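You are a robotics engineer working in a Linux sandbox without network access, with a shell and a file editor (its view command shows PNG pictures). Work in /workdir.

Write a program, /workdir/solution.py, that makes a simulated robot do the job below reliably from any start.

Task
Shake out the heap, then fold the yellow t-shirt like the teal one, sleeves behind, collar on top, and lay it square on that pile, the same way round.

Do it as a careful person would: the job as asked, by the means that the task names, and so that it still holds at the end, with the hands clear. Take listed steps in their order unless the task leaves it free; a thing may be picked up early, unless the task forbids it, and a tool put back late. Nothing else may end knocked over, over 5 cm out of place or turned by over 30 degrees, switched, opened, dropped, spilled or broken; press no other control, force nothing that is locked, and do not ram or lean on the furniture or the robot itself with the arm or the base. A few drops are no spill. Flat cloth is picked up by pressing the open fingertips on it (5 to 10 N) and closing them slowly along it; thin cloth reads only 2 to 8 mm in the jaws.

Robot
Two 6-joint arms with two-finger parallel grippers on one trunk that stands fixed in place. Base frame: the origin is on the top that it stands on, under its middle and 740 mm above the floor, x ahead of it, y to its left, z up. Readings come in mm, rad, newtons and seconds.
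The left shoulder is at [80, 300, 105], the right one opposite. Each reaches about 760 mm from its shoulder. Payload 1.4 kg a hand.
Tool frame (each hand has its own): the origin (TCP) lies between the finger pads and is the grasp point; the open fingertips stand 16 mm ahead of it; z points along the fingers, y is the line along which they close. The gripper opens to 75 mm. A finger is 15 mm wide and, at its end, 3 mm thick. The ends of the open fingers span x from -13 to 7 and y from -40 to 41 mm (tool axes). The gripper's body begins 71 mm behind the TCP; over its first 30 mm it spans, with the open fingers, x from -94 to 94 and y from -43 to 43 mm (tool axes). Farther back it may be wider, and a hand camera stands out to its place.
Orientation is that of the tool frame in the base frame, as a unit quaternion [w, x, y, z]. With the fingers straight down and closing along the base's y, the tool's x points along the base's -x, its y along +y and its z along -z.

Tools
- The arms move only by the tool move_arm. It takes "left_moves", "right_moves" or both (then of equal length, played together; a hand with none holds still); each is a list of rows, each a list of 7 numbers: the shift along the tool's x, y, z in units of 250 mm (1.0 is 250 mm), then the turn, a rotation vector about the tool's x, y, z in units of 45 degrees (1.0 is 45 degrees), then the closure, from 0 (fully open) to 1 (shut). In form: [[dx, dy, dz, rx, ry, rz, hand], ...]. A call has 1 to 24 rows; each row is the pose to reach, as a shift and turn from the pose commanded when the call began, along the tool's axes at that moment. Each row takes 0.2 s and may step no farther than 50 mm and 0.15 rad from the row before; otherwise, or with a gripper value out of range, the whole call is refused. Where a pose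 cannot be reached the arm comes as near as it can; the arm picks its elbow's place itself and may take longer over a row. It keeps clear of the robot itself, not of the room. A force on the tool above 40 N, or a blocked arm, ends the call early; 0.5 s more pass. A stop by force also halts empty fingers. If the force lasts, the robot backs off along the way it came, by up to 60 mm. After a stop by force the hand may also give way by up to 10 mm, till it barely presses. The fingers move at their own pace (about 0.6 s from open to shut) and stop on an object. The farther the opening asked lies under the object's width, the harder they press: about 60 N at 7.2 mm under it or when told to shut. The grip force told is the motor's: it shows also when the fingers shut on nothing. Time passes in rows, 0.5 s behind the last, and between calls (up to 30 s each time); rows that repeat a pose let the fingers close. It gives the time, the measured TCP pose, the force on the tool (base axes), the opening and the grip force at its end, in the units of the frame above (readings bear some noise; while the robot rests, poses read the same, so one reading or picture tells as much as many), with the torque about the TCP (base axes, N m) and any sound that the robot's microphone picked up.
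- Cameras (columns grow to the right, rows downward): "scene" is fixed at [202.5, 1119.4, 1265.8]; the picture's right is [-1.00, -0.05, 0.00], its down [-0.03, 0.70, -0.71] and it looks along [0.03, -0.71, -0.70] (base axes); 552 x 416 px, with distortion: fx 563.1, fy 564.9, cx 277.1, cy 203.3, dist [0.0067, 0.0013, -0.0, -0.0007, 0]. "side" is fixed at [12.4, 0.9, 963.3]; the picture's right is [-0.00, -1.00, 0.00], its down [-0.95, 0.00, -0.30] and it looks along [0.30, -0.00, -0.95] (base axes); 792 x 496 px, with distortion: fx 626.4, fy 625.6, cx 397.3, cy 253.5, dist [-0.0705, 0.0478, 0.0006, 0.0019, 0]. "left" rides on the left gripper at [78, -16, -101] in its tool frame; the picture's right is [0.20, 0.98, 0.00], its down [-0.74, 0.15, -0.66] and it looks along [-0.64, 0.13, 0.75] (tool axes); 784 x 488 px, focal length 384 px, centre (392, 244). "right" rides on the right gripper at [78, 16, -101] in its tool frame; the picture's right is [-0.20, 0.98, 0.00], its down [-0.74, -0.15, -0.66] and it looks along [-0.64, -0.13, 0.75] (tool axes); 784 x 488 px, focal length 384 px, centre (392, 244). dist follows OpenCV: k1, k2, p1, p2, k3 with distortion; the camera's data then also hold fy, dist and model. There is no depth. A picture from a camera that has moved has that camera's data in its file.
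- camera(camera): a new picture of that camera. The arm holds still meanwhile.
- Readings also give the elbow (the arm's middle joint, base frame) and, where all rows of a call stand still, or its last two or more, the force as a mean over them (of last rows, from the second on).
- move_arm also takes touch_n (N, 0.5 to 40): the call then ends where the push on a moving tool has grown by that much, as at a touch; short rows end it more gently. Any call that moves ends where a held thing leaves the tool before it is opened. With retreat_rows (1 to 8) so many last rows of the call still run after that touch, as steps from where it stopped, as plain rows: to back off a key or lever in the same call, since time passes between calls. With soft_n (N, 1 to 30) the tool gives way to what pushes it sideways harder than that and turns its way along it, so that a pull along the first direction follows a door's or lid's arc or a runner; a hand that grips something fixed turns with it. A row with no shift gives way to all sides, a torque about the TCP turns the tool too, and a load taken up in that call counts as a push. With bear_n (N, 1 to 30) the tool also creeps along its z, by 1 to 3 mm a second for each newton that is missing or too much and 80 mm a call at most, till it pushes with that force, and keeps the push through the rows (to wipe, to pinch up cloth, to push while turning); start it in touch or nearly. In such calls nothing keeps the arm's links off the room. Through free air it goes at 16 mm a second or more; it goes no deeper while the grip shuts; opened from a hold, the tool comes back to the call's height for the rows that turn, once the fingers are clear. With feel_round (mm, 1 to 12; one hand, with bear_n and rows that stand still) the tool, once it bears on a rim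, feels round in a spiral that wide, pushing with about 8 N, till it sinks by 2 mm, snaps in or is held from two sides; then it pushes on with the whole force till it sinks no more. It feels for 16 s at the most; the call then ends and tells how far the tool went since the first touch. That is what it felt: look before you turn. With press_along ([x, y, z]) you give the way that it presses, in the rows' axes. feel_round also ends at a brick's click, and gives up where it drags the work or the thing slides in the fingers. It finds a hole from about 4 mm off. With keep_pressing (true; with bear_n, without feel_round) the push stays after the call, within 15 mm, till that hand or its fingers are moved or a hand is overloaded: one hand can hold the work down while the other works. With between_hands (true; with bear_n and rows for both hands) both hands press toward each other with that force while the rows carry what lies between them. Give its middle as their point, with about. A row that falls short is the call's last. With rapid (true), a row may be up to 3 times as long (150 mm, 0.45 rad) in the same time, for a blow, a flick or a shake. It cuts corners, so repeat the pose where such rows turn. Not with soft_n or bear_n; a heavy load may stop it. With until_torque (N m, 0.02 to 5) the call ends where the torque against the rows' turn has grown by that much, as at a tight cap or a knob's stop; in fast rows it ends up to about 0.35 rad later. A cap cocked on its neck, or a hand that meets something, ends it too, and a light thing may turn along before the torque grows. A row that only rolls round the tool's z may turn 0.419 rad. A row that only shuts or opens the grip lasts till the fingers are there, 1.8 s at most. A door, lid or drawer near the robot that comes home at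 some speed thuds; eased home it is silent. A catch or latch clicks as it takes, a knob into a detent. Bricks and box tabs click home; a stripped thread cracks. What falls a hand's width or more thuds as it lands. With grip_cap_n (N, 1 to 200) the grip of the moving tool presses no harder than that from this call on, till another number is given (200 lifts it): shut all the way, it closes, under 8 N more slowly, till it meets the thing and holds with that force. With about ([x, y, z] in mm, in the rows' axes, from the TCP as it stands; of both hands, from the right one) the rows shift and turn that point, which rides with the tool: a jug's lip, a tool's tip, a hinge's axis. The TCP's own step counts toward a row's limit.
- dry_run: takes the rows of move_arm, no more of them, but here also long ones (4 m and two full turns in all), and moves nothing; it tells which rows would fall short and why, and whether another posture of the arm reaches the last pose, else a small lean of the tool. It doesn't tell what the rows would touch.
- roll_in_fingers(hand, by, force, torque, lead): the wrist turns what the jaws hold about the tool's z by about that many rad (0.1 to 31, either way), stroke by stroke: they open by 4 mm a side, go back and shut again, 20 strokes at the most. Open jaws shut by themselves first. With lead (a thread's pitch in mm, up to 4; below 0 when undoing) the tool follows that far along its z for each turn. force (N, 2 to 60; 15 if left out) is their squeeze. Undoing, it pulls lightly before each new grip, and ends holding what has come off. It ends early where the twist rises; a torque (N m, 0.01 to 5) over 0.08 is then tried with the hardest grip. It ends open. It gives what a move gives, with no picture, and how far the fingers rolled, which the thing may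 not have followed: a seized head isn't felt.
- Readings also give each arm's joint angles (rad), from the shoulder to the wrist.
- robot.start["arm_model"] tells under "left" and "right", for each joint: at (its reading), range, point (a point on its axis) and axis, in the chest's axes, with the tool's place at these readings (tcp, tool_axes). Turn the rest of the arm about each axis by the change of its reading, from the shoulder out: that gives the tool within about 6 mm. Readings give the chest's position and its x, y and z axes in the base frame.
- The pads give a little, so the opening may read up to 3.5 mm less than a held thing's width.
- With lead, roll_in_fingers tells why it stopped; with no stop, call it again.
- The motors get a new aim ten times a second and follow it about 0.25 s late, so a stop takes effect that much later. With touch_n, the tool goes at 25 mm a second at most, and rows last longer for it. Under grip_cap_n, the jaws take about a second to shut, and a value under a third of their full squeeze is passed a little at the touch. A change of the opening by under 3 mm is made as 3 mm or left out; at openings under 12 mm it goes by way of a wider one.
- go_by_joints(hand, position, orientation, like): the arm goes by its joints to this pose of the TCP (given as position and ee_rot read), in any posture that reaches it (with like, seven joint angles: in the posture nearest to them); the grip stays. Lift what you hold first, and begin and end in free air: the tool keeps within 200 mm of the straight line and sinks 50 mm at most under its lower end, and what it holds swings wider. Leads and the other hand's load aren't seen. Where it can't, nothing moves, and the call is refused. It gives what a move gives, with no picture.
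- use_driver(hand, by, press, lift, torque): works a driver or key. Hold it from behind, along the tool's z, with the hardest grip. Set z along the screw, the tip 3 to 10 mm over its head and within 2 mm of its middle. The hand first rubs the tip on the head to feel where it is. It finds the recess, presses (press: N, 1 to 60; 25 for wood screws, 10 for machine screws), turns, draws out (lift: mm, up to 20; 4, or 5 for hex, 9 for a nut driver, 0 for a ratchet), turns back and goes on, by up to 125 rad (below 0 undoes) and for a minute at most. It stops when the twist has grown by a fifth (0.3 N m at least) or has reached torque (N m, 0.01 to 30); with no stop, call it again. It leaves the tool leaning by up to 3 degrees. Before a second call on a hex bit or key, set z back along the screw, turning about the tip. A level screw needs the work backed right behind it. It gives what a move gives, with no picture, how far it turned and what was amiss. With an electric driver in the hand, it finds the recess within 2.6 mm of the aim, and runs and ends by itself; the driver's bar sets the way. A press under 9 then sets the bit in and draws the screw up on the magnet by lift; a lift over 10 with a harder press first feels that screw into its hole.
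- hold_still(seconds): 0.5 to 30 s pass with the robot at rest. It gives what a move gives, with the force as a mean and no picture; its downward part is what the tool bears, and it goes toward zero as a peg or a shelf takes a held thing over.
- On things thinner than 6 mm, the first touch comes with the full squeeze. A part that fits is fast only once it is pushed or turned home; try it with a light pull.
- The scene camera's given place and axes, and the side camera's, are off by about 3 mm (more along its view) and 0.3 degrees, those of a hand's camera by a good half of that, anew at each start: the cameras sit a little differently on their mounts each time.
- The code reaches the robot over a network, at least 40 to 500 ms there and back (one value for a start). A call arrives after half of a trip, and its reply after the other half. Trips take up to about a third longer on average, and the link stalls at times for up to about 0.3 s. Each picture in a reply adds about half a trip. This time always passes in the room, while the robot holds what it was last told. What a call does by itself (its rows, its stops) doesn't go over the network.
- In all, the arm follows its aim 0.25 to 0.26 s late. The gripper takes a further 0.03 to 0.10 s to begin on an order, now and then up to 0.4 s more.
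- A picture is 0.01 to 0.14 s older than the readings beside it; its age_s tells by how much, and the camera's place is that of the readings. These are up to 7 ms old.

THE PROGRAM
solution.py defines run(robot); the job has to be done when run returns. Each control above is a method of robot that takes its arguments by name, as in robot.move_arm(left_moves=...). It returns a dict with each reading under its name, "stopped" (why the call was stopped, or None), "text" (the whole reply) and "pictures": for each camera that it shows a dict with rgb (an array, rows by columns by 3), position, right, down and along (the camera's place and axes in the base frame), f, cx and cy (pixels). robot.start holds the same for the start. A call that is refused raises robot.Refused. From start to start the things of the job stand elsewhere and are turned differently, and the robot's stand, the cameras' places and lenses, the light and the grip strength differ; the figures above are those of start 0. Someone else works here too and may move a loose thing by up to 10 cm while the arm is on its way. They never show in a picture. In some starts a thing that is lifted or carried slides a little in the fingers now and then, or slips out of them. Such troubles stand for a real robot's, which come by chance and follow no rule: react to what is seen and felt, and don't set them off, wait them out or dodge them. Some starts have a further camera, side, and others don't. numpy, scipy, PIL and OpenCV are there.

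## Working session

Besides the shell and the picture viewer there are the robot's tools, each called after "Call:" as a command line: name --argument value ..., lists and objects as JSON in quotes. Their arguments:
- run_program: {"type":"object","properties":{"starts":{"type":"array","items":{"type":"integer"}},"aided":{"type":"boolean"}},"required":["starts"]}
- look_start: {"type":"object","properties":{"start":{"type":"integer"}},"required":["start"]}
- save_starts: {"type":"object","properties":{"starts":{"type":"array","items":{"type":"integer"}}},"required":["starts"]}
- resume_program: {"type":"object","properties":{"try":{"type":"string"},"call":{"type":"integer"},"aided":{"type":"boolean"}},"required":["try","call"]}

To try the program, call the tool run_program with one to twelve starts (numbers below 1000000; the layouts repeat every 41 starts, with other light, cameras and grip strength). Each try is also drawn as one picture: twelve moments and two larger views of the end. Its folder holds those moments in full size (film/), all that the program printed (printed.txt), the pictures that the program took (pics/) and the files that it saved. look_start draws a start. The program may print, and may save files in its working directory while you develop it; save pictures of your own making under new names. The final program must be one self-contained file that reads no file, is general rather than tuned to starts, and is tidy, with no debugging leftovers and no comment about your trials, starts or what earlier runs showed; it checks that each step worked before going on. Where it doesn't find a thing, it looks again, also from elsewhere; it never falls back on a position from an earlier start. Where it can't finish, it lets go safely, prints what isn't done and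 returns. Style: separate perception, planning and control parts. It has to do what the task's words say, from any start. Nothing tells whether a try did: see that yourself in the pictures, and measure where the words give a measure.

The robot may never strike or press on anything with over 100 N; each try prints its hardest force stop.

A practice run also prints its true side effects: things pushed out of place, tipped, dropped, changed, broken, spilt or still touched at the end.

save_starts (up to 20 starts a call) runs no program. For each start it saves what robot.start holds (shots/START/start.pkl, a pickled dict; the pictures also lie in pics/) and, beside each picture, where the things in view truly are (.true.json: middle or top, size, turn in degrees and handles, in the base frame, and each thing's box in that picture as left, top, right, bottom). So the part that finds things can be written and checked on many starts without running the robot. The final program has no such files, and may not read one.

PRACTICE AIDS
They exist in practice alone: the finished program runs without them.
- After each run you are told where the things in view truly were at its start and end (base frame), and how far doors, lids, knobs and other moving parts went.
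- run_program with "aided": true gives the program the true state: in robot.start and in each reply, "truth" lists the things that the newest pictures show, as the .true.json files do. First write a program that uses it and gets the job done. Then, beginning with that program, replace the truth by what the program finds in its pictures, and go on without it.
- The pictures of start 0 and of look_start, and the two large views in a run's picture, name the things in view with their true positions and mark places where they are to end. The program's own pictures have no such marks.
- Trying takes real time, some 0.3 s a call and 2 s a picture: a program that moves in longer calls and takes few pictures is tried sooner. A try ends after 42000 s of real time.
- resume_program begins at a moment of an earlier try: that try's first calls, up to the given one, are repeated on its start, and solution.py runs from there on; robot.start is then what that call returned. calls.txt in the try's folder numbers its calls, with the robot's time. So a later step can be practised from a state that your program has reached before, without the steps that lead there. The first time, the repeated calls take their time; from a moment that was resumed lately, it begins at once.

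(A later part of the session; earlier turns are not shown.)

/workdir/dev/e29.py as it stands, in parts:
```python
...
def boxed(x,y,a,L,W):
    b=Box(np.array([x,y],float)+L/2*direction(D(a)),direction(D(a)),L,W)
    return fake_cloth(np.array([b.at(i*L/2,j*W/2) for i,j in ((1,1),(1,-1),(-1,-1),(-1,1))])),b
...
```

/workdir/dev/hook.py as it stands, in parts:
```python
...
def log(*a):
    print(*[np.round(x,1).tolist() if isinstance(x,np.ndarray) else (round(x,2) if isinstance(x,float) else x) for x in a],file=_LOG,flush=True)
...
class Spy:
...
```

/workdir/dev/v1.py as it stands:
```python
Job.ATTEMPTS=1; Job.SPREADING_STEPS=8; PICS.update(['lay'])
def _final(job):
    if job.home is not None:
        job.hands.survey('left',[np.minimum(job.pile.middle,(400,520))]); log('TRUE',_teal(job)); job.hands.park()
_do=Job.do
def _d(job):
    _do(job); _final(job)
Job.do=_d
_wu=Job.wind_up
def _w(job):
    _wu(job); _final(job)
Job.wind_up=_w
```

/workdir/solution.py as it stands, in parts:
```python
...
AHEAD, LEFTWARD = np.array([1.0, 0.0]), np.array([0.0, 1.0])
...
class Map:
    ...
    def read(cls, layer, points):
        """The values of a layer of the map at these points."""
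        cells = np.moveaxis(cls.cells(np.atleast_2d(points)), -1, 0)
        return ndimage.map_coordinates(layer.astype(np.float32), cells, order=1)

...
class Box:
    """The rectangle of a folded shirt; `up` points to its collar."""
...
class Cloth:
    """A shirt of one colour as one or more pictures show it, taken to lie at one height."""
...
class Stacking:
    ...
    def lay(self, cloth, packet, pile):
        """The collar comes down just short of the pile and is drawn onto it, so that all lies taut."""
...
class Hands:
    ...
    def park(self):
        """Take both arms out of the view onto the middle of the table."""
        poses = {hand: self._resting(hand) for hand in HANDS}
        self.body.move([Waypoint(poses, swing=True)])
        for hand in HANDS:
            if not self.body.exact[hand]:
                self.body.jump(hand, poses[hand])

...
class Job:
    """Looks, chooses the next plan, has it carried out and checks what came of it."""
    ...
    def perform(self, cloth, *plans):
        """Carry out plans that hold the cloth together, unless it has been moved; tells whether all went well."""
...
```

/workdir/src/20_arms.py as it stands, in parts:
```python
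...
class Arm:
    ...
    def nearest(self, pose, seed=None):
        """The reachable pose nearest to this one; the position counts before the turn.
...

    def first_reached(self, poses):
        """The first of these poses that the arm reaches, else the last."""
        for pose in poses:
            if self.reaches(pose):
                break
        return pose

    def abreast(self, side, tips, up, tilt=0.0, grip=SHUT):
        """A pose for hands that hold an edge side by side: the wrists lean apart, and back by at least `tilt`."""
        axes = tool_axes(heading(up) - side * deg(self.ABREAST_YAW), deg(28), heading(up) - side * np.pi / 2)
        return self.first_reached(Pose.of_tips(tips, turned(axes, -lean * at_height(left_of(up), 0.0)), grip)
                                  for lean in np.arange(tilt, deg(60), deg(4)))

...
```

```bash
cd /workdir && python3 - <<'EOF'
p='src/20_arms.py'; s=open(p).read()
i=s.index('    def first_reached'); j=s.index('    def abreast')
s=s[:i]+'''    def first_reached(self, poses):
        """The first of these poses that the arm reaches, else the one that it comes nearest to."""
        missed = []
        for pose in poses:
            shift, turn = self.nearest(pose)[2]
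            if shift < 1.5 and turn < 0.02:
                return pose
            missed.append((shift + 60.0 * turn, pose))
        return min(missed, key=lambda miss: miss[0])[1]

'''+s[j:]
open(p,'w').write(s)
EOF
cat > dev/e30.py <<'EOF'
def run(robot):
    robot=Spy(robot); J=Job(robot); b=J.body; H=J.hands; H.park(); Cloth.has_moved=lambda *a:False
    for L in (215,255):
        c,s=boxed(185,-50,0,L,190); P=J.stacking.lay(c,s,Box(np.array([372,176.]),-AHEAD,229,189))
        for w in P.path+P.retreat: log(*[(p.position+16*p.axes[:,2]).round().tolist() for p in w.poses.values()],[round(np.degrees(np.arcsin(p.axes[0,2]))) for p in w.poses.values()])
        log(J.perform(c,P)); H.park()
EOF
cat src/*.py dev/hook.py dev/drylib.py dev/e29.py dev/e30.py > solution.py; python3 dev/fake.py 19 | cut -c1-150 | head -34; dev/mk.sh dev/v1.py
```

```text
#1 t=2.5 real 0 move_arm n=9 | l [190, 540, 230] gap 75.0/0 F [-1, 1, 0] | r [190, -540, 230] gap 75.0/0 F [0, -1, 1]  
#2 t=4.5 real 0 go_by_joints n=0 | l [190, 540, 230] gap 75.0/0 F [-1, 1, 0]  
#3 t=6.5 real 0 go_by_joints n=0 | r [190, -540, 230] gap 75.0/0 F [0, -1, 1]  
[234.0, 30.0, 60.0] [234.0, -130.0, 60.0] [10, 10]
[279.0, 30.0, 145.0] [279.0, -130.0, 145.0] [10, 10]
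[289.0, 30.0, 247.0] [289.0, -130.0, 247.0] [10, 10]
[250.0, 256.0, 247.0] [250.0, 96.0, 247.0] [27, 10]
[250.0, 256.0, 247.0] [250.0, 96.0, 247.0] [27, 10]
[264.0, 256.0, 214.0] [264.0, 96.0, 214.0] [17, 10]
[301.0, 256.0, 187.0] [301.0, 96.0, 187.0] [10, 10]
[373.0, 256.0, 123.0] [373.0, 96.0, 123.0] [10, 10]
[418.0, 256.0, 78.0] [418.0, 96.0, 78.0] [10, 10]
[446.0, 256.0, 62.0] [446.0, 96.0, 62.0] [10, 10]
[450.0, 256.0, 62.0] [450.0, 96.0, 62.0] [10, 10]
[460.0, 256.0, 64.0] [460.0, 96.0, 64.0] [10, 10]
[502.0, 256.0, 62.0] [502.0, 96.0, 62.0] [10, 13]
[506.0, 256.0, 132.0] [506.0, 96.0, 132.0] [10, 20]
#4 t=10.0 real 0 move_arm n=14 | l [339, 234, 163] gap 56.3/0 F [-1, 1, 0] | r [301, -289, 163] gap 56.3/0 F [0, -1, 1]  
#5 t=12.5 real 0 move_arm n=9 | l [192, 35, 80] gap 47.0/0 F [-1, 1, 0] | r [192, -135, 80] gap 47.0/0 F [0, -1, 1]  
PLAN lay True {'left': ([192.0, 35.0], -105, 30), 'right': ([192.0, -135.0], 105, 30)}
#6 t=12.5 cam side open=0.2 top=111.0 own=[[254, -125, 1], [326, -116, 1], [382, -219, 1], [278, -44, 1]] neck=[417, -143, 5]
#7 t=16.4 real 0 move_arm n=16 | l [215, 35, 31] gap 4/50 F [-1, 1, 0] | r [215, -135, 33] gap 4/50 F [0, -1, 1]  
pinch True [4, 4]
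#8 t=21.9 real 0 move_arm n=24 | l [273, 264, 218] gap 4/50 F [-1, 1, 0] | r [274, 88, 219] gap 4/50 F [0, -1, 1]  
#9 t=25.2 real 0 move_arm n=13 | l [443, 264, 76] gap 4/50 F [-1, 1, 0] | r [443, 88, 76] gap 4/50 F [0, -1, 1]  
follow True [4, 4]
#10 t=27.9 real 0 move_arm n=10 | l [503, 264, 146] gap 28.0/0 F [-1, 1, 0] | r [500, 88, 145] gap 28.0/0 F [0, -1, 1]  
True
#11 t=31.8 real 0 move_arm n=16 | l [304, 515, 204] gap 28.0/0 F [-1, 1, 0] | r [378, -485, 204] gap 28.0/0 F [0, -1, 1]  
#12 t=33.9 real 0 move_arm n=7 | l [190, 540, 230] gap 28.0/0 F [-1, 1, 0] | r [190, -540, 230] gap 28.0/0 F [0, -1, 1]  
[234.0, 30.0, 60.0] [234.0, -130.0, 60.0] [10, 10]
[279.0, 30.0, 177.0] [279.0, -130.0, 177.0] [10, 10]
[289.0, 30.0, 287.0] [289.0, -130.0, 287.0] [13, 17]
[230.0, 256.0, 287.0] [230.0, 96.0, 287.0] [34, 20]
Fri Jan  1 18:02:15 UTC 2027
```

Call:
run_program --starts '[113,114,115,116,117,118,119,120,121,122,123,124]' --aided true

```text
start 113: the program ran to its end; ended at 190 s after 80 calls; force stops 1, the hardest at 46 N; side effects: none; picture: runs/049_start113/film.png
truly, at the start (base frame, mm): yellow t-shirt middle [333.0, -221.0, 32.0], its own corners (two of the hem, then the upper outer ends) [[254.0, -225.0, 1.0], [326.0, -216.0, 1.0], [382.0, -319.0, 1.0], [278.0, -144.0, 1.0]], the middle of its top edge [417.0, -243.0, 5.0], 20% lying open; folded teal t-shirt middle [351.0, 460.0, 31.0], turned 89.0 degrees; folded red t-shirt middle [353.0, 459.0, 10.0], turned 86.0 degrees
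truly, at the end (base frame, mm): yellow t-shirt middle [339.0, 2.0, 8.0], its own corners (two of the hem, then the upper outer ends) [[116.0, -24.0, 15.0], [115.0, 60.0, 16.0], [444.0, 32.0, 22.0], [457.0, -4.0, 11.0]], the middle of its top edge [541.0, -10.0, 1.0], 57% lying open; folded teal t-shirt middle [351.0, 460.0, 31.0], turned 89.0 degrees; folded red t-shirt middle [353.0, 459.0, 10.0], turned 86.0 degrees
Not done: the yellow t-shirt is not folded (the attempts are used up).

start 114: the program ran to its end; ended at 309 s after 125 calls; force stops 0; side effects: child pile was pushed out of place; picture: runs/049_start114/film.png
truly, at the start (base frame, mm): yellow t-shirt middle [333.0, -221.0, 32.0], its own corners (two of the hem, then the upper outer ends) [[254.0, -225.0, 1.0], [326.0, -216.0, 1.0], [382.0, -319.0, 1.0], [278.0, -144.0, 1.0]], the middle of its top edge [417.0, -243.0, 5.0], 20% lying open; folded teal t-shirt middle [277.0, 357.0, 31.0], turned 96.0 degrees; folded red t-shirt middle [277.0, 351.0, 10.0], turned 93.0 degrees
truly, at the end (base frame, mm): yellow t-shirt middle [369.0, 179.0, 53.0], its own corners (two of the hem, then the upper outer ends) [[318.0, 111.0, 52.0], [325.0, 250.0, 46.0], [285.0, 213.0, 46.0], [297.0, 176.0, 45.0]], the middle of its top edge [234.0, 167.0, 29.0], 34% lying open; folded red t-shirt middle [350.0, 199.0, 10.0], turned 88.0 degrees
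Not done: the yellow t-shirt doesn't lie neatly on the pile (the attempts are used up).

start 115: the program ran to its end; ended at 311 s after 132 calls; force stops 1, the hardest at 40 N; side effects: child pile was pushed out of place; picture: runs/049_start115/film.png
truly, at the start (base frame, mm): yellow t-shirt middle [327.0, -139.0, 32.0], its own corners (two of the hem, then the upper outer ends) [[406.0, -135.0, 1.0], [334.0, -144.0, 1.0], [278.0, -41.0, 1.0], [382.0, -216.0, 1.0]], the middle of its top edge [243.0, -117.0, 5.0], 21% lying open; folded red t-shirt middle [205.0, 560.0, 10.0], turned 91.0 degrees; folded teal t-shirt middle [205.0, 565.0, 31.0], turned 93.0 degrees
truly, at the end (base frame, mm): yellow t-shirt middle [295.0, -44.0, 12.0], its own corners (two of the hem, then the upper outer ends) [[393.0, -77.0, 18.0], [358.0, 6.0, 16.0], [292.0, -43.0, 17.0], [348.0, -36.0, 9.0]], the middle of its top edge [422.0, -32.0, 2.0], 31% lying open; folded teal t-shirt middle [362.0, 178.0, 31.0], turned 87.0 degrees; folded red t-shirt middle [361.0, 185.0, 10.0], turned 85.0 degrees; linen press cord middle [-246.0, 508.0, 134.0]
Not done: the yellow t-shirt doesn't lie neatly on the pile (the attempts are used up).

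start 116: the program ran to its end; ended at 220 s after 80 calls; force stops 1, the hardest at 45 N; side effects: none; picture: runs/049_start116/film.png
truly, at the start (base frame, mm): yellow t-shirt middle [327.0, -139.0, 32.0], its own corners (two of the hem, then the upper outer ends) [[406.0, -135.0, 1.0], [334.0, -144.0, 1.0], [278.0, -41.0, 1.0], [382.0, -216.0, 1.0]], the middle of its top edge [243.0, -117.0, 5.0], 21% lying open; folded red t-shirt middle [232.0, 532.0, 10.0], turned 70.0 degrees; folded teal t-shirt middle [230.0, 536.0, 31.0], turned 73.0 degrees
truly, at the end (base frame, mm): yellow t-shirt middle [365.0, -15.0, 9.0], its own corners (two of the hem, then the upper outer ends) [[150.0, -14.0, 20.0], [157.0, 22.0, 29.0], [435.0, -21.0, 17.0], [502.0, -81.0, 5.0]], the middle of its top edge [552.0, -22.0, -21.0], 50% lying open; folded teal t-shirt middle [230.0, 536.0, 31.0], turned 73.0 degrees; folded red t-shirt middle [232.0, 532.0, 10.0], turned 70.0 degrees
Not done: the yellow t-shirt is not folded (the attempts are used up).

start 117: the program ran to its end; ended at 188 s after 80 calls; force stops 1, the hardest at 44 N; side effects: none; picture: runs/049_start117/film.png
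truly, at the start (base frame, mm): yellow t-shirt middle [333.0, -121.0, 32.0], its own corners (two of the hem, then the upper outer ends) [[254.0, -125.0, 1.0], [326.0, -116.0, 1.0], [382.0, -219.0, 1.0], [278.0, -44.0, 1.0]], the middle of its top edge [417.0, -143.0, 5.0], 20% lying open; folded red t-shirt middle [217.0, 516.0, 10.0], turned 75.0 degrees; folded teal t-shirt middle [215.0, 517.0, 31.0], turned 77.0 degrees
truly, at the end (base frame, mm): yellow t-shirt middle [347.0, -25.0, 8.0], its own corners (two of the hem, then the upper outer ends) [[128.0, -60.0, 11.0], [134.0, 26.0, 27.0], [477.0, 21.0, 16.0], [476.0, -43.0, 21.0]], the middle of its top edge [544.0, -19.0, -7.0], 55% lying open; folded teal t-shirt middle [215.0, 517.0, 31.0], turned 77.0 degrees; folded red t-shirt middle [217.0, 516.0, 10.0], turned 75.0 degrees; iron cord middle [-226.0, 650.0, 176.0]; linen press cord middle [-246.0, 508.0, 134.0]
Not done: the yellow t-shirt is not folded (the attempts are used up).

start 118: the program ran to its end; ended at 303 s after 126 calls; force stops 0; side effects: child pile was pushed out of place; picture: runs/049_start118/film.png
truly, at the start (base frame, mm): yellow t-shirt middle [327.0, -239.0, 32.0], its own corners (two of the hem, then the upper outer ends) [[406.0, -235.0, 1.0], [334.0, -244.0, 1.0], [278.0, -141.0, 1.0], [382.0, -316.0, 1.0]], the middle of its top edge [243.0, -217.0, 5.0], 21% lying open; folded teal t-shirt middle [297.0, 417.0, 31.0], turned 112.0 degrees; folded red t-shirt middle [300.0, 413.0, 10.0], turned 109.0 degrees
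truly, at the end (base frame, mm): yellow t-shirt middle [225.0, -23.0, 21.0], its own corners (two of the hem, then the upper outer ends) [[275.0, -82.0, 1.0], [215.0, 111.0, 29.0], [216.0, 43.0, 13.0], [278.0, 9.0, 1.0]], the middle of its top edge [203.0, 49.0, 2.0], 22% lying open; linen press plug middle [-172.0, 500.0, 220.0], turned -90.0 degrees; iron cord middle [-226.0, 550.0, 176.0]
Not done: the yellow t-shirt doesn't lie neatly on the pile (the attempts are used up).

start 119: the program ran to its end; ended at 314 s after 131 calls; force stops 1, the hardest at 51 N; side effects: child pile was pushed out of place; picture: runs/049_start119/film.png
truly, at the start (base frame, mm): yellow t-shirt middle [333.0, -121.0, 32.0], its own corners (two of the hem, then the upper outer ends) [[254.0, -125.0, 1.0], [326.0, -116.0, 1.0], [382.0, -219.0, 1.0], [278.0, -44.0, 1.0]], the middle of its top edge [417.0, -143.0, 5.0], 20% lying open; folded red t-shirt middle [204.0, 522.0, 10.0], turned 101.0 degrees; folded teal t-shirt middle [203.0, 531.0, 31.0], turned 104.0 degrees
truly, at the end (base frame, mm): yellow t-shirt middle [292.0, -56.0, 13.0], its own corners (two of the hem, then the upper outer ends) [[360.0, -61.0, 32.0], [368.0, -23.0, 14.0], [331.0, -44.0, 6.0], [343.0, -84.0, 5.0]], the middle of its top edge [423.0, -59.0, 2.0], 31% lying open; folded teal t-shirt middle [361.0, 178.0, 31.0], turned 87.0 degrees; folded red t-shirt middle [361.0, 183.0, 10.0], turned 85.0 degrees
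Not done: the yellow t-shirt doesn't lie neatly on the pile (the attempts are used up).

start 120: the program ran to its end; ended at 235 s after 82 calls; force stops 1, the hardest at 47 N; side effects: none; picture: runs/049_start120/film.png
truly, at the start (base frame, mm): yellow t-shirt middle [333.0, -221.0, 32.0], its own corners (two of the hem, then the upper outer ends) [[254.0, -225.0, 1.0], [326.0, -216.0, 1.0], [382.0, -319.0, 1.0], [278.0, -144.0, 1.0]], the middle of its top edge [417.0, -243.0, 5.0], 20% lying open; folded teal t-shirt middle [344.0, 441.0, 31.0], turned 109.0 degrees; folded red t-shirt middle [346.0, 435.0, 10.0], turned 106.0 degrees
truly, at the end (base frame, mm): yellow t-shirt middle [366.0, -7.0, 8.0], its own corners (two of the hem, then the upper outer ends) [[152.0, -24.0, 17.0], [151.0, 40.0, 15.0], [469.0, -1.0, 5.0], [462.0, -25.0, 22.0]], the middle of its top edge [551.0, -6.0, -23.0], 53% lying open; folded teal t-shirt middle [344.0, 441.0, 31.0], turned 109.0 degrees; folded red t-shirt middle [346.0, 435.0, 10.0], turned 106.0 degrees; linen press plug middle [-172.0, 500.0, 220.0], turned -90.0 degrees; iron cord middle [-226.0, 550.0, 176.0]
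Not done: the yellow t-shirt is not folded (the attempts are used up).

start 121: the program ran to its end; ended at 319 s after 125 calls; force stops 0; side effects: child pile was pushed out of place; picture: runs/049_start121/film.png
truly, at the start (base frame, mm): yellow t-shirt middle [333.0, -221.0, 32.0], its own corners (two of the hem, then the upper outer ends) [[254.0, -225.0, 1.0], [326.0, -216.0, 1.0], [382.0, -319.0, 1.0], [278.0, -144.0, 1.0]], the middle of its top edge [417.0, -243.0, 5.0], 20% lying open; folded teal t-shirt middle [287.0, 433.0, 31.0], turned 100.0 degrees; folded red t-shirt middle [287.0, 424.0, 10.0], turned 97.0 degrees
truly, at the end (base frame, mm): yellow t-shirt middle [400.0, 172.0, 52.0], its own corners (two of the hem, then the upper outer ends) [[341.0, 81.0, 47.0], [315.0, 246.0, 43.0], [336.0, 236.0, 63.0], [349.0, 158.0, 65.0]], the middle of its top edge [276.0, 147.0, 43.0], 32% lying open; folded teal t-shirt middle [358.0, 177.0, 31.0], turned 88.0 degrees; folded red t-shirt middle [356.0, 193.0, 10.0], turned 86.0 degrees
Not done: the yellow t-shirt doesn't lie neatly on the pile (the attempts are used up).

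start 122: the program ran to its end; ended at 286 s after 123 calls; force stops 1, the hardest at 41 N; side effects: child pile was pushed out of place; picture: runs/049_start122/film.png
truly, at the start (base frame, mm): yellow t-shirt middle [327.0, -139.0, 32.0], its own corners (two of the hem, then the upper outer ends) [[406.0, -135.0, 1.0], [334.0, -144.0, 1.0], [278.0, -41.0, 1.0], [382.0, -216.0, 1.0]], the middle of its top edge [243.0, -117.0, 5.0], 21% lying open; folded teal t-shirt middle [229.0, 481.0, 31.0], turned 82.0 degrees; folded red t-shirt middle [231.0, 484.0, 10.0], turned 80.0 degrees
truly, at the end (base frame, mm): yellow t-shirt middle [272.0, -45.0, 12.0], its own corners (two of the hem, then the upper outer ends) [[343.0, -118.0, 12.0], [354.0, -4.0, 21.0], [307.0, -34.0, 11.0], [335.0, -58.0, 15.0]], the middle of its top edge [404.0, -40.0, 2.0], 31% lying open; folded teal t-shirt middle [358.0, 183.0, 31.0], turned 90.0 degrees; folded red t-shirt middle [354.0, 192.0, 10.0], turned 86.0 degrees
Not done: the yellow t-shirt doesn't lie neatly on the pile (the attempts are used up).

start 123: the program ran to its end; ended at 345 s after 129 calls; force stops 0; side effects: child pile was pushed out of place; picture: runs/049_start123/film.png
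truly, at the start (base frame, mm): yellow t-shirt middle [327.0, -139.0, 32.0], its own corners (two of the hem, then the upper outer ends) [[406.0, -135.0, 1.0], [334.0, -144.0, 1.0], [278.0, -41.0, 1.0], [382.0, -216.0, 1.0]], the middle of its top edge [243.0, -117.0, 5.0], 21% lying open; folded teal t-shirt middle [245.0, 495.0, 31.0], turned 94.0 degrees; folded red t-shirt middle [244.0, 490.0, 10.0], turned 91.0 degrees
truly, at the end (base frame, mm): yellow t-shirt middle [368.0, 191.0, 50.0], its own corners (two of the hem, then the upper outer ends) [[360.0, 70.0, 15.0], [319.0, 288.0, 16.0], [304.0, 222.0, 43.0], [316.0, 102.0, 42.0]], the middle of its top edge [235.0, 171.0, 18.0], 37% lying open
Not done: the yellow t-shirt doesn't lie neatly on the pile (the attempts are used up).

start 124: the program ran to its end; ended at 304 s after 121 calls; force stops 1, the hardest at 40 N; side effects: child pile was pushed out of place; picture: runs/049_start124/film.png
truly, at the start (base frame, mm): yellow t-shirt middle [333.0, -221.0, 32.0], its own corners (two of the hem, then the upper outer ends) [[254.0, -225.0, 1.0], [326.0, -216.0, 1.0], [382.0, -319.0, 1.0], [278.0, -144.0, 1.0]], the middle of its top edge [417.0, -243.0, 5.0], 20% lying open; folded teal t-shirt middle [330.0, 400.0, 31.0], turned 66.0 degrees; folded red t-shirt middle [332.0, 391.0, 10.0], turned 64.0 degrees
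truly, at the end (base frame, mm): yellow t-shirt middle [288.0, -57.0, 12.0], its own corners (two of the hem, then the upper outer ends) [[370.0, -108.0, 13.0], [363.0, -8.0, 11.0], [314.0, -57.0, 12.0], [342.0, -58.0, 8.0]], the middle of its top edge [419.0, -69.0, 2.0], 32% lying open; iron cord middle [-226.0, 550.0, 176.0]; folded teal t-shirt middle [363.0, 180.0, 31.0], turned 88.0 degrees; folded red t-shirt middle [363.0, 183.0, 10.0], turned 86.0 degrees
Not done: the yellow t-shirt doesn't lie neatly on the pile (the attempts are used up).
```

```bash
cd /workdir && python3 dev/view.py "049*" 7 "0,7" 2.6 f; cat > tmp/sum.sh <<'EOF'
#!/bin/bash
for r in runs/$1*; do echo "== ${r#runs/} $(grep -E '^PLAN' $r/log.txt | awk '{printf "%s%s ", $2, ($3=="False"?"!":"")}')"; grep -E "pinch False|follow False|passed its|short by|Error|MOVED|RES|STRAYS|BACK|left the tool" $r/log.txt | sed -E 's/real [0-9]+ move_arm//; s/the force on the tool passed its limit at/F/; s/\(the readings.*//; s/out of reach, approached as far as the arm can//' | cut -c1-${2:-190} | head -${3:-5}; done
EOF
chmod +x tmp/sum.sh; tmp/sum.sh 049
```

```text
== 049_start113 drag ends ends hem corner sleeve corner sleeve half 
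#71 t=175.4  n=16 | l [120, 108, 23] gap 7.8/0 F [0, 1, 5] stopped in row 12 (left hand): F 46 N 
pinch False [7.8, 1.9]
== 049_start114 drag ends ends hem corner sleeve corner sleeve half fetch lay 
STRAYS 27.83 0.12
RES False
BACK False mid [353.0, 181.0] up -179 L 229 W 189 over 0 mid [274.0, 355.0] up -173 L 229 W 189 over 0
== 049_start115 drag ends ends hem corner sleeve corner sleeve half fetch lay 
#116 t=285.7  n=16 | l [189, 33, 26] gap 19.2/1 F [1, 1, 0] | r [228, -131, 23] gap 19.4/2 F [-1, 0, 0] stopped in row 11 (right hand): F 40 N 
pinch False [19.2, 19.4]
RES False
BACK False mid [362.0, 177.0] up 178 L 229 W 189 over 0 mid [206.0, 563.0] up -176 L 229 W 189 over 0
== 049_start116 drag ends ends hem corner sleeve corner sleeve half 
#71 t=202.5  n=16 | r [125, -56, 28] gap 0.0/0 F [-1, -1, 2] stopped in row 14 (right hand): F 45 N 
pinch False [2.2, 0.0]
== 049_start117 drag ends ends hem corner sleeve corner sleeve half 
#72 t=175.1  n=16 | l [139, 31, 25] gap 1.9/56 F [2, -1, 1] | r [112, -100, 28] gap 1.1/56 F [1, -1, 2] stopped in row 13 (right hand): F 44 N 
pinch False [1.9, 1.1]
== 049_start118 drag ends ends hem corner sleeve corner sleeve half fetch lay 
follow False [4.5, 6.8]
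RES False
BACK False mid [355.0, 172.0] up -175 L 229 W 189 over 0 mid [294.0, 420.0] up -157 L 229 W 189 over 0
== 049_start119 drag ends ends hem corner sleeve corner sleeve half fetch lay 
#115 t=287.5  n=16 | l [192, 32, 27] gap 0.0/40 F [-1, 1, 4] | r [194, -155, 25] gap 12.0/0 F [1, 1, 2] stopped in row 12 (right hand): F 51 N 
pinch False [0.0, 12.0]
RES False
BACK False mid [363.0, 176.0] up 178 L 229 W 189 over 0 mid [205.0, 529.0] up -166 L 229 W 189 over 0
== 049_start120 drag ends ends hem corner sleeve corner sleeve half 
#73 t=217.2  n=16 | l [144, 80, 24] gap 10.9/0 F [-1, 2, 3] stopped in row 13 (left hand): F 47 N 
pinch False [10.9, 1.3]
== 049_start121 drag ends ends hem corner sleeve corner sleeve half fetch lay 
STRAYS 27.26 23.98
RES False
BACK False mid [361.0, 176.0] up 179 L 229 W 189 over 0 mid [290.0, 433.0] up -170 L 229 W 189 over 0
== 049_start122 drag ends ends hem corner sleeve corner sleeve half fetch lay 
#107 t=258.8  n=16 | l [232, 14, 26] gap 8.0/21 F [1, -2, 1] | r [207, -127, 25] gap 5.2/28 F [1, 0, 3] stopped in row 13 (right hand): F 41 N 
pinch False [8.0, 5.2]
RES False
BACK False mid [358.0, 180.0] up -179 L 229 W 189 over 0 mid [230.0, 477.0] up 173 L 229 W 189 over 0
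== 049_start123 drag ends ends hem corner sleeve corner sleeve half fetch lay 
STRAYS 26.84 5.0
RES False
BACK False mid [356.0, 172.0] up -170 L 229 W 189 over 0 mid [242.0, 492.0] up -176 L 229 W 189 over 0
== 049_start124 drag ends ends hem corner sleeve corner sleeve half fetch lay 
#105 t=274.4  n=16 | l [217, 27, 26] gap 4.8/24 F [0, 0, 1] | r [240, -121, 25] gap 6.7/34 F [2, 1, 1] stopped in row 12 (left hand): F 40 N 
pinch False [4.8, 6.7]
RES False
BACK False mid [366.0, 180.0] up 179 L 229 W 189 over 0 mid [334.0, 399.0] up 157 L 229 W 189 over 0
```

View /workdir/tmp/a.png

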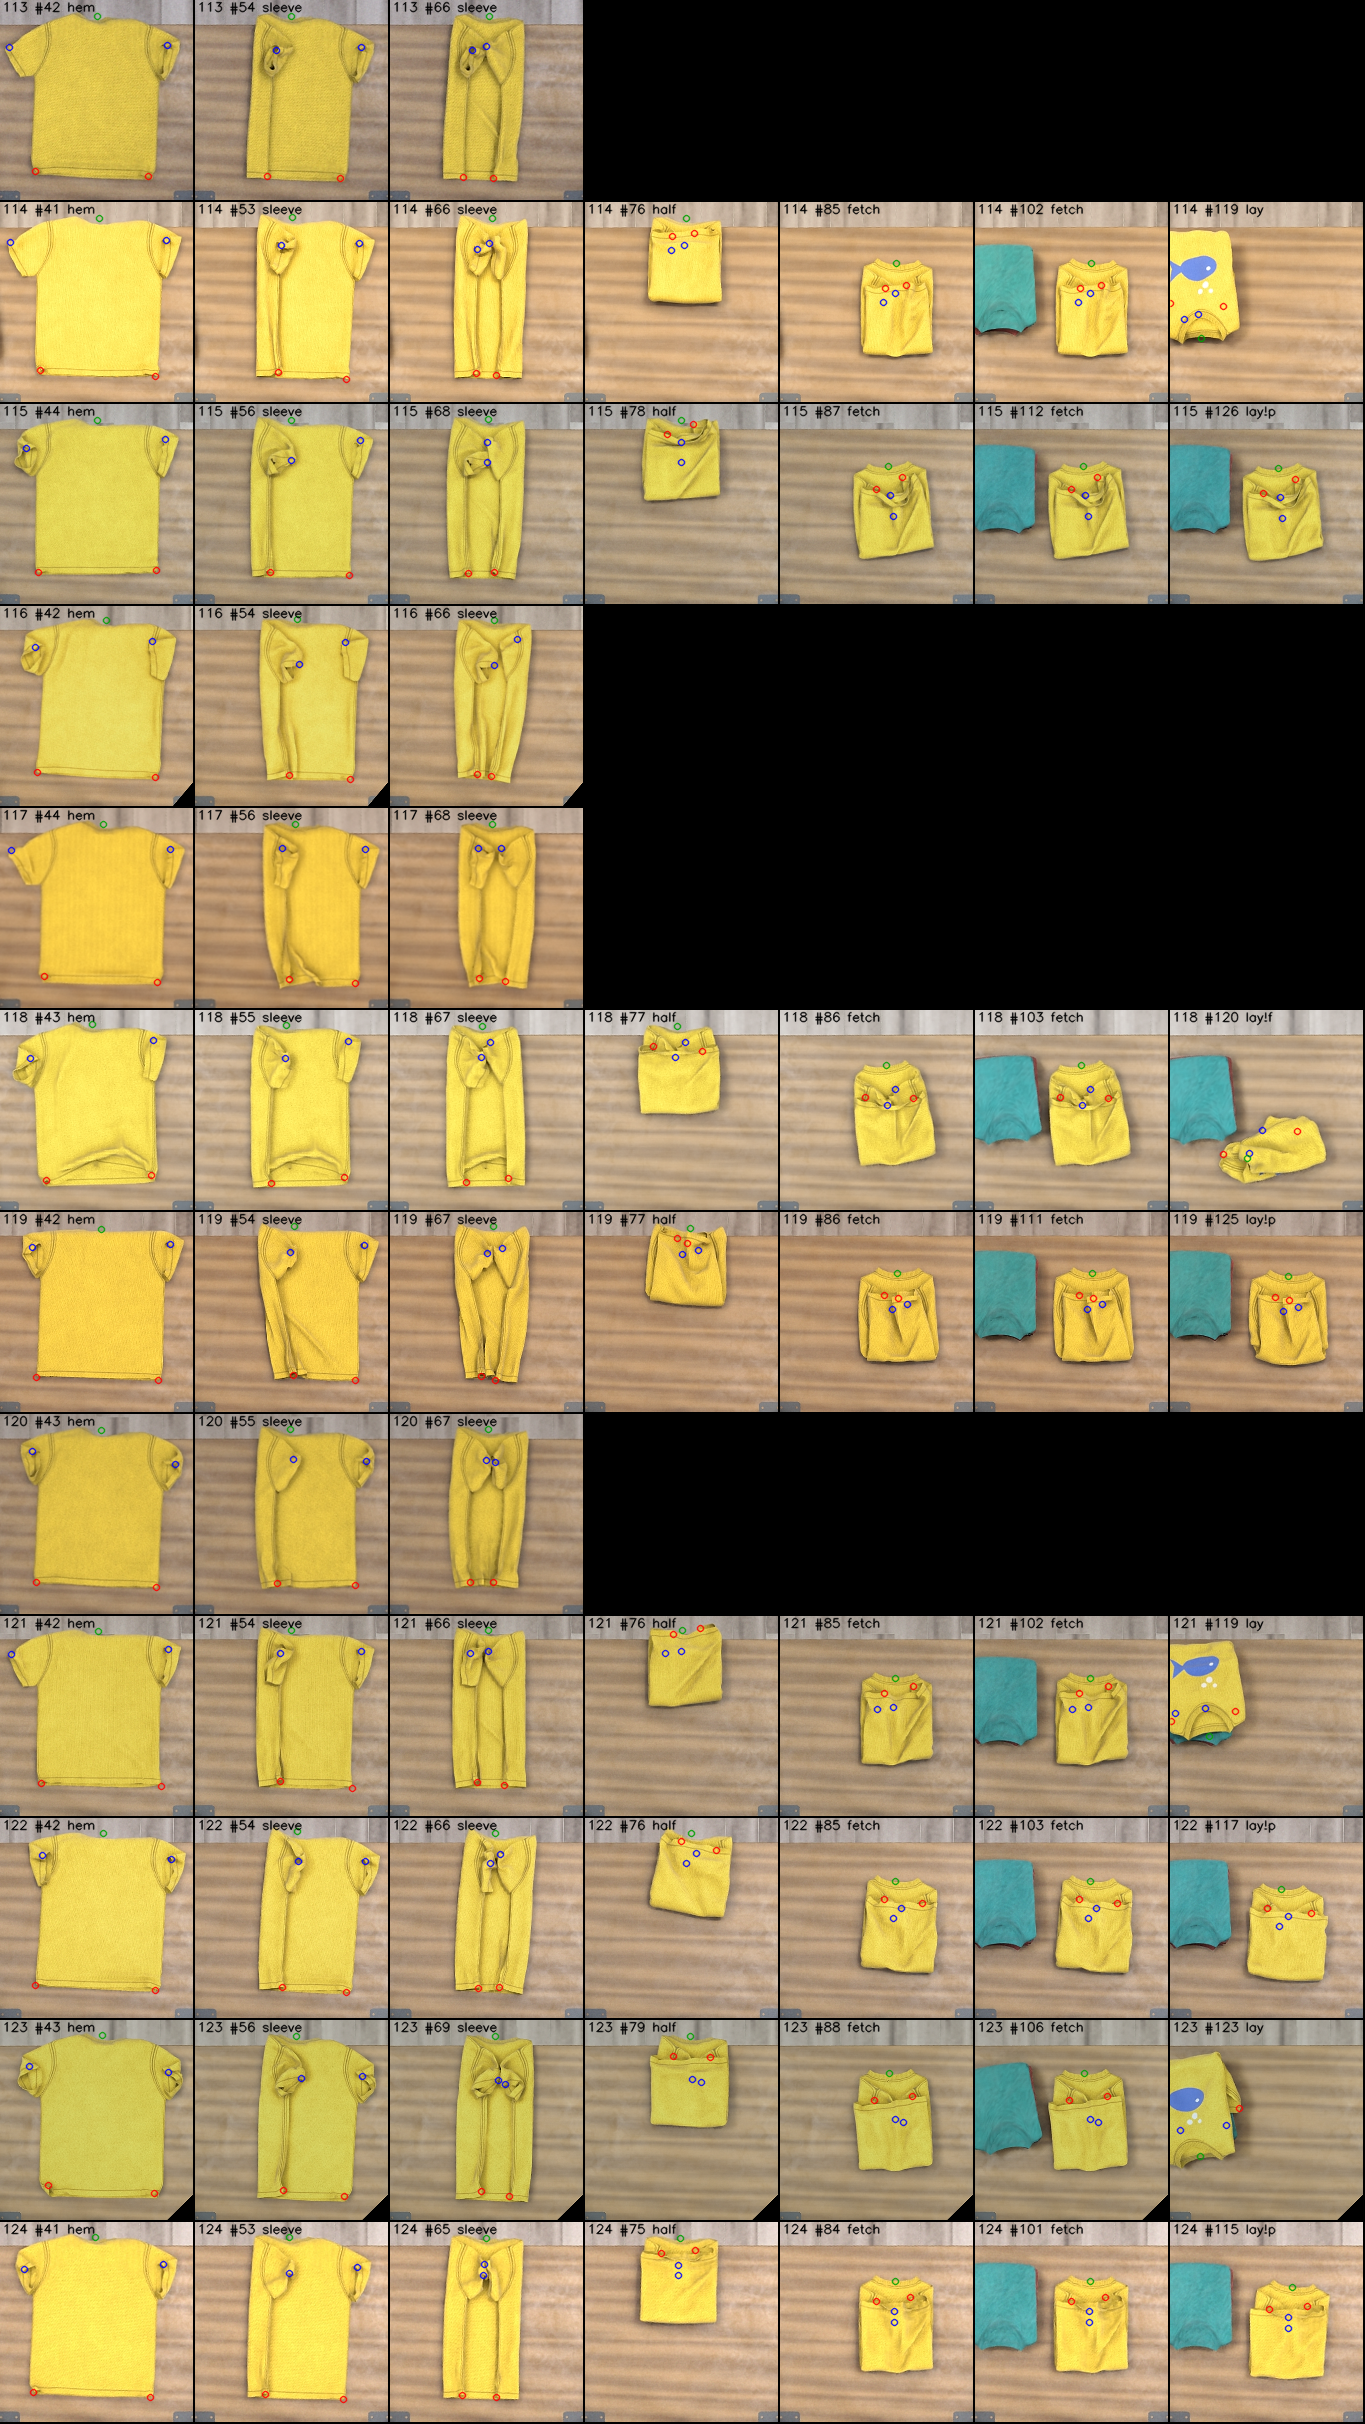

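```bash
cd /workdir && wc -l src/*.py && cat src/00_head.py src/20_arms.py
```

```text
   52 src/00_head.py
   90 src/10_vision.py
  291 src/15_shirt.py
  205 src/20_arms.py
  360 src/30_plans.py
  234 src/40_control.py
  212 src/50_job.py
 1444 total
"""Shake out a crumpled t-shirt, fold it like the ones on the pile and lay it on that pile.

Units are mm, rad and N in the robot's base frame, unless a name says otherwise.
"""
from contextlib import suppress
from dataclasses import dataclass, field, replace
from functools import cached_property
from itertools import groupby, product, takewhile

import cv2
import numpy as np
from scipy import ndimage
from scipy.spatial import cKDTree
from scipy.spatial.transform import Rotation

cv2.setNumThreads(1)

HANDS = ("left", "right")
SIDE = {"left": 1, "right": -1}
AHEAD, LEFTWARD = np.array([1.0, 0.0]), np.array([0.0, 1.0])
TABLE_END = 530.0
PILE_HEIGHT = 42.0
deg = np.radians


class GiveUp(Exception):
    """The job can't be finished; the message tells why."""


def unit(v):
    v = np.asarray(v, float)
    return v / max(np.linalg.norm(v), 1e-9)


def heading(v):
    return float(np.arctan2(v[1], v[0]))


def direction(angle):
    return np.array([np.cos(angle), np.sin(angle)])


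def left_of(v):
    return np.array([-v[1], v[0]], float)


def wrap(angle):
    return (angle + np.pi) % (2 * np.pi) - np.pi


def at_height(xy, z):
    return np.array([xy[0], xy[1], z], float)


# ----------------------------------------------------------------------------------------------
# Planning: the arms' kinematics
# ----------------------------------------------------------------------------------------------

OPEN, SHUT = 0.0, 1.0
FULL_GAP = 75.0
TIP_AHEAD = 16.0


def grip_for(gap):
    return float(np.clip(1 - gap / FULL_GAP, OPEN, SHUT))


def tool_axes(yaw, lean=0.0, toward=None):
    """Fingers down and closing across `yaw`; then their tips lean toward a heading (`yaw` if none)."""
    hinge = -left_of(direction(yaw if toward is None else toward))
    return turned(Rotation.from_euler("ZY", [yaw, np.pi]).as_matrix(), lean * at_height(hinge, 0.0))


def fingertip_drop(axes, gap):
    """How far the lowest corner of the fingertips lies under the TCP."""
    return float(np.abs(axes[2, :2]) @ [8.0, gap / 2] - TIP_AHEAD * axes[2, 2])


def yaw_of(axes):
    """The yaw that the tool has once it is stood upright."""
    hinge = np.cross(axes[:, 2], [0.0, 0.0, -1.0])
    upright = turned(axes, unit(hinge) * np.arctan2(np.linalg.norm(hinge), -axes[2, 2]))
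    return heading(-upright[:, 0])


def turn_between(a, b):
    """The rotation vector that takes the axes a to the axes b, in the base frame."""
    return Rotation.from_matrix(b @ a.T).as_rotvec()


def turned(axes, rotvec):
    return Rotation.from_rotvec(rotvec).as_matrix() @ axes


@dataclass
class Pose:
    position: np.ndarray
    axes: np.ndarray
    grip: float = OPEN

    @classmethod
    def of_tips(cls, tips, axes, grip=SHUT):
        """The pose that has the middle of the fingertips there."""
        return cls(np.asarray(tips, float) - TIP_AHEAD * axes[:, 2], axes, grip)

    def moved(self, shift):
        return replace(self, position=self.position + np.asarray(shift, float))


@dataclass
class Grasp:
    """A pose on the surface under the cloth, the way into the cloth, the yaw, and the yaw that would suit best."""

    pose: Pose
    inward: np.ndarray
    yaw: float = 0.0
    ideal_yaw: float = 0.0


@dataclass
class Waypoint:
    """Poses for one hand or both, and how to get there: in rows of `step` mm, or in so many rows."""

    poses: dict
    step: float = 48.0
    rows: int = 0
    swing: bool = False
    rapid: bool = False


class Arm:
    """The kinematics of one arm, from the model that the robot gives."""

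    JOINTS = [0, 1, 3, 4, 5, 6]
    LIMIT_MARGIN = np.array([0.1, 0.1, 0.1, 0.05, 0.3, 0.06])
    STRAIGHTEST_ELBOW = 0.62
    WIDEST_ROLL = deg(112)
    ABREAST_YAW = 102.0

    def __init__(self, model, chest):
        self.rest = np.array(model["at"])[self.JOINTS]
        limits = np.array(model["range"])[self.JOINTS]
        self.low, self.high = limits[:, 0] + self.LIMIT_MARGIN, limits[:, 1] - self.LIMIT_MARGIN
        self.low[2] = self.STRAIGHTEST_ELBOW
        self.points = np.array(model["point"])[self.JOINTS] + chest
        self.axes = np.array([unit(a) for a in np.array(model["axis"])[self.JOINTS]])
        self.cross = [np.cross(np.eye(3), a) for a in self.axes]
        self.tcp = np.array(model["tcp"]) + chest
        self.tool = Rotation.from_matrix(np.array(model["tool_axes"]).T).as_matrix()
        self.foot = self.points[0, :2]

    def forward(self, joints):
        """The TCP, the tool's axes, and a point and the axis of each joint."""
        rot, shift, points, axes = np.eye(3), np.zeros(3), [], []
        for point, axis, k, angle in zip(self.points, self.axes, self.cross, joints - self.rest):
            points.append(rot @ point + shift)
            axes.append(rot @ axis)
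            step = np.eye(3) + np.sin(angle) * k + (1 - np.cos(angle)) * k @ k
            shift = shift + rot @ (point - step @ point)
            rot = rot @ step
        return rot @ self.tcp + shift, rot @ self.tool, np.array(points), np.array(axes)

    def nearest(self, pose, seed=None):
        """The reachable pose nearest to this one; the position counts before the turn.

        Gives its joints, the pose, and by how much (mm, rad) it falls short.
        """
        joints, weight = np.clip(self._seed(pose) if seed is None else seed, self.low, self.high), 20.0
        for _ in range(40):
            tcp, tool, points, axes = self.forward(joints)
            error = np.r_[pose.position - tcp, weight * turn_between(tool, pose.axes)]
            jacobian = np.r_[np.cross(axes, tcp - points).T, weight * axes.T]
            free = np.ones(6, bool)
            while True:
                j = jacobian * free
                step = np.linalg.solve(j.T @ j + 40 * np.eye(6), j.T @ error)
                blocked = free & (((joints <= self.low) & (step < 0)) | ((joints >= self.high) & (step > 0)))
                if not blocked.any():
                    break
                free &= ~blocked
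            size = np.abs(step).max()
            if size < 1e-3:
                break
            joints = np.clip(joints + step * min(1.0, 0.3 / size), self.low, self.high)
        short = np.linalg.norm(error[:3]), np.linalg.norm(error[3:]) / weight
        if short[0] > 1.0 or short[1] > 0.005:
            pose = Pose(tcp if short[0] > 1.0 else pose.position, tool, pose.grip)
        return joints, pose, short

    def _seed(self, pose):
        """A posture with the arm swung toward the pose and the hand rolled toward it."""
        seed = self.rest.copy()
        bearing = self.bearing(pose.position)
        seed[0] += self.axes[0, 2] * bearing
        seed[5] += self.axes[5, 2] * wrap(yaw_of(pose.axes) - bearing)
        return seed

    def bearing(self, point):
        return heading(np.asarray(point[:2]) - self.foot)

    def distance(self, point):
        return float(np.linalg.norm(np.asarray(point[:2]) - self.foot))

    def pressing_depth(self, point):
        """How far under a surface the soft arm has to aim to press on it with 5 to 10 N."""
        return 3.0 + 0.028 * self.distance(point)

    def reaches(self, pose):
        shift, turn = self.nearest(pose)[2]
        return shift < 1.5 and turn < 0.02

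    def stance(self, position, yaw, grip=SHUT, least_lean=0.0):
        """The most upright pose there: the tool leans outward when far or high, inward near the arm's foot."""
        bearing = self.bearing(position)
        yaw = bearing + np.clip(yaw - bearing, -self.WIDEST_ROLL, self.WIDEST_ROLL)
        least = least_lean - 28.0 * np.clip((175.0 - self.distance(position)) / 70.0, 0.0, 1.0)
        return self.first_reached(Pose(np.array(position, float), tool_axes(yaw, deg(lean), bearing), grip)
                                  for lean in np.arange(least, 101.0, 5.0))

    def first_reached(self, poses):
        """The first of these poses that the arm reaches, else the one that it comes nearest to."""
        missed = []
        for pose in poses:
            shift, turn = self.nearest(pose)[2]
            if shift < 1.5 and turn < 0.02:
                return pose
            missed.append((shift + 60.0 * turn, pose))
        return min(missed, key=lambda miss: miss[0])[1]

    def abreast(self, side, tips, up, tilt=0.0, grip=SHUT):
        """A pose for hands that hold an edge side by side: the wrists lean apart, and back by at least `tilt`."""
        axes = tool_axes(heading(up) - side * deg(self.ABREAST_YAW), deg(28), heading(up) - side * np.pi / 2)
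        return self.first_reached(Pose.of_tips(tips, turned(axes, -lean * at_height(left_of(up), 0.0)), grip)
                                  for lean in np.arange(tilt, deg(60), deg(4)))

    def grasp(self, point, inward, later=(), tilt=0.0, floor=0.0):
        """The best way to pinch at a point with jaws that close along `inward`, or None.

        The hand tilts by up to `tilt`, so that the outer finger is the lower one and gets under the cloth's edge.
        `later` holds the (place, turn) pairs that the hand has to get to afterwards.
        """
        bearing, line, options = self.bearing(point), heading(left_of(inward)), []
        for ideal in (bearing + wrap(line - bearing), bearing + wrap(line + np.pi - bearing)):
            twist = max([0.0] + [abs(ideal + turn - self.bearing(place)) - self.WIDEST_ROLL for place, turn in later])
            for skew, lean, slope in product(deg(np.arange(-60, 61, 7.5)), deg([0, 10, 20, 28, 35]),
                                             np.arange(tilt, -0.01, -deg(6))):
                roll = ideal + skew - bearing
                camera_on_foot = self.distance(point) < 175 and abs(roll) < deg(45)
                if abs(roll) <= self.WIDEST_ROLL and not camera_on_foot:
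                    cost = abs(skew) + 0.5 * lean + 0.1 * abs(roll) + 0.7 * twist + 1.5 * (tilt - slope)
                    options.append((cost, ideal + skew, lean * np.sign(np.cos(roll)), slope, ideal))
        for _, yaw, lean, slope, ideal in sorted(options)[:400]:
            hinge = direction(yaw) * np.sign(left_of(direction(yaw)) @ inward)
            pose = Pose(at_height(point, floor), turned(tool_axes(yaw, lean), slope * at_height(hinge, 0.0)))
            if all(self.reaches(pose.moved([0, 0, z])) for z in (40, 10)):
                return Grasp(pose, inward, yaw, ideal)
        return None
```

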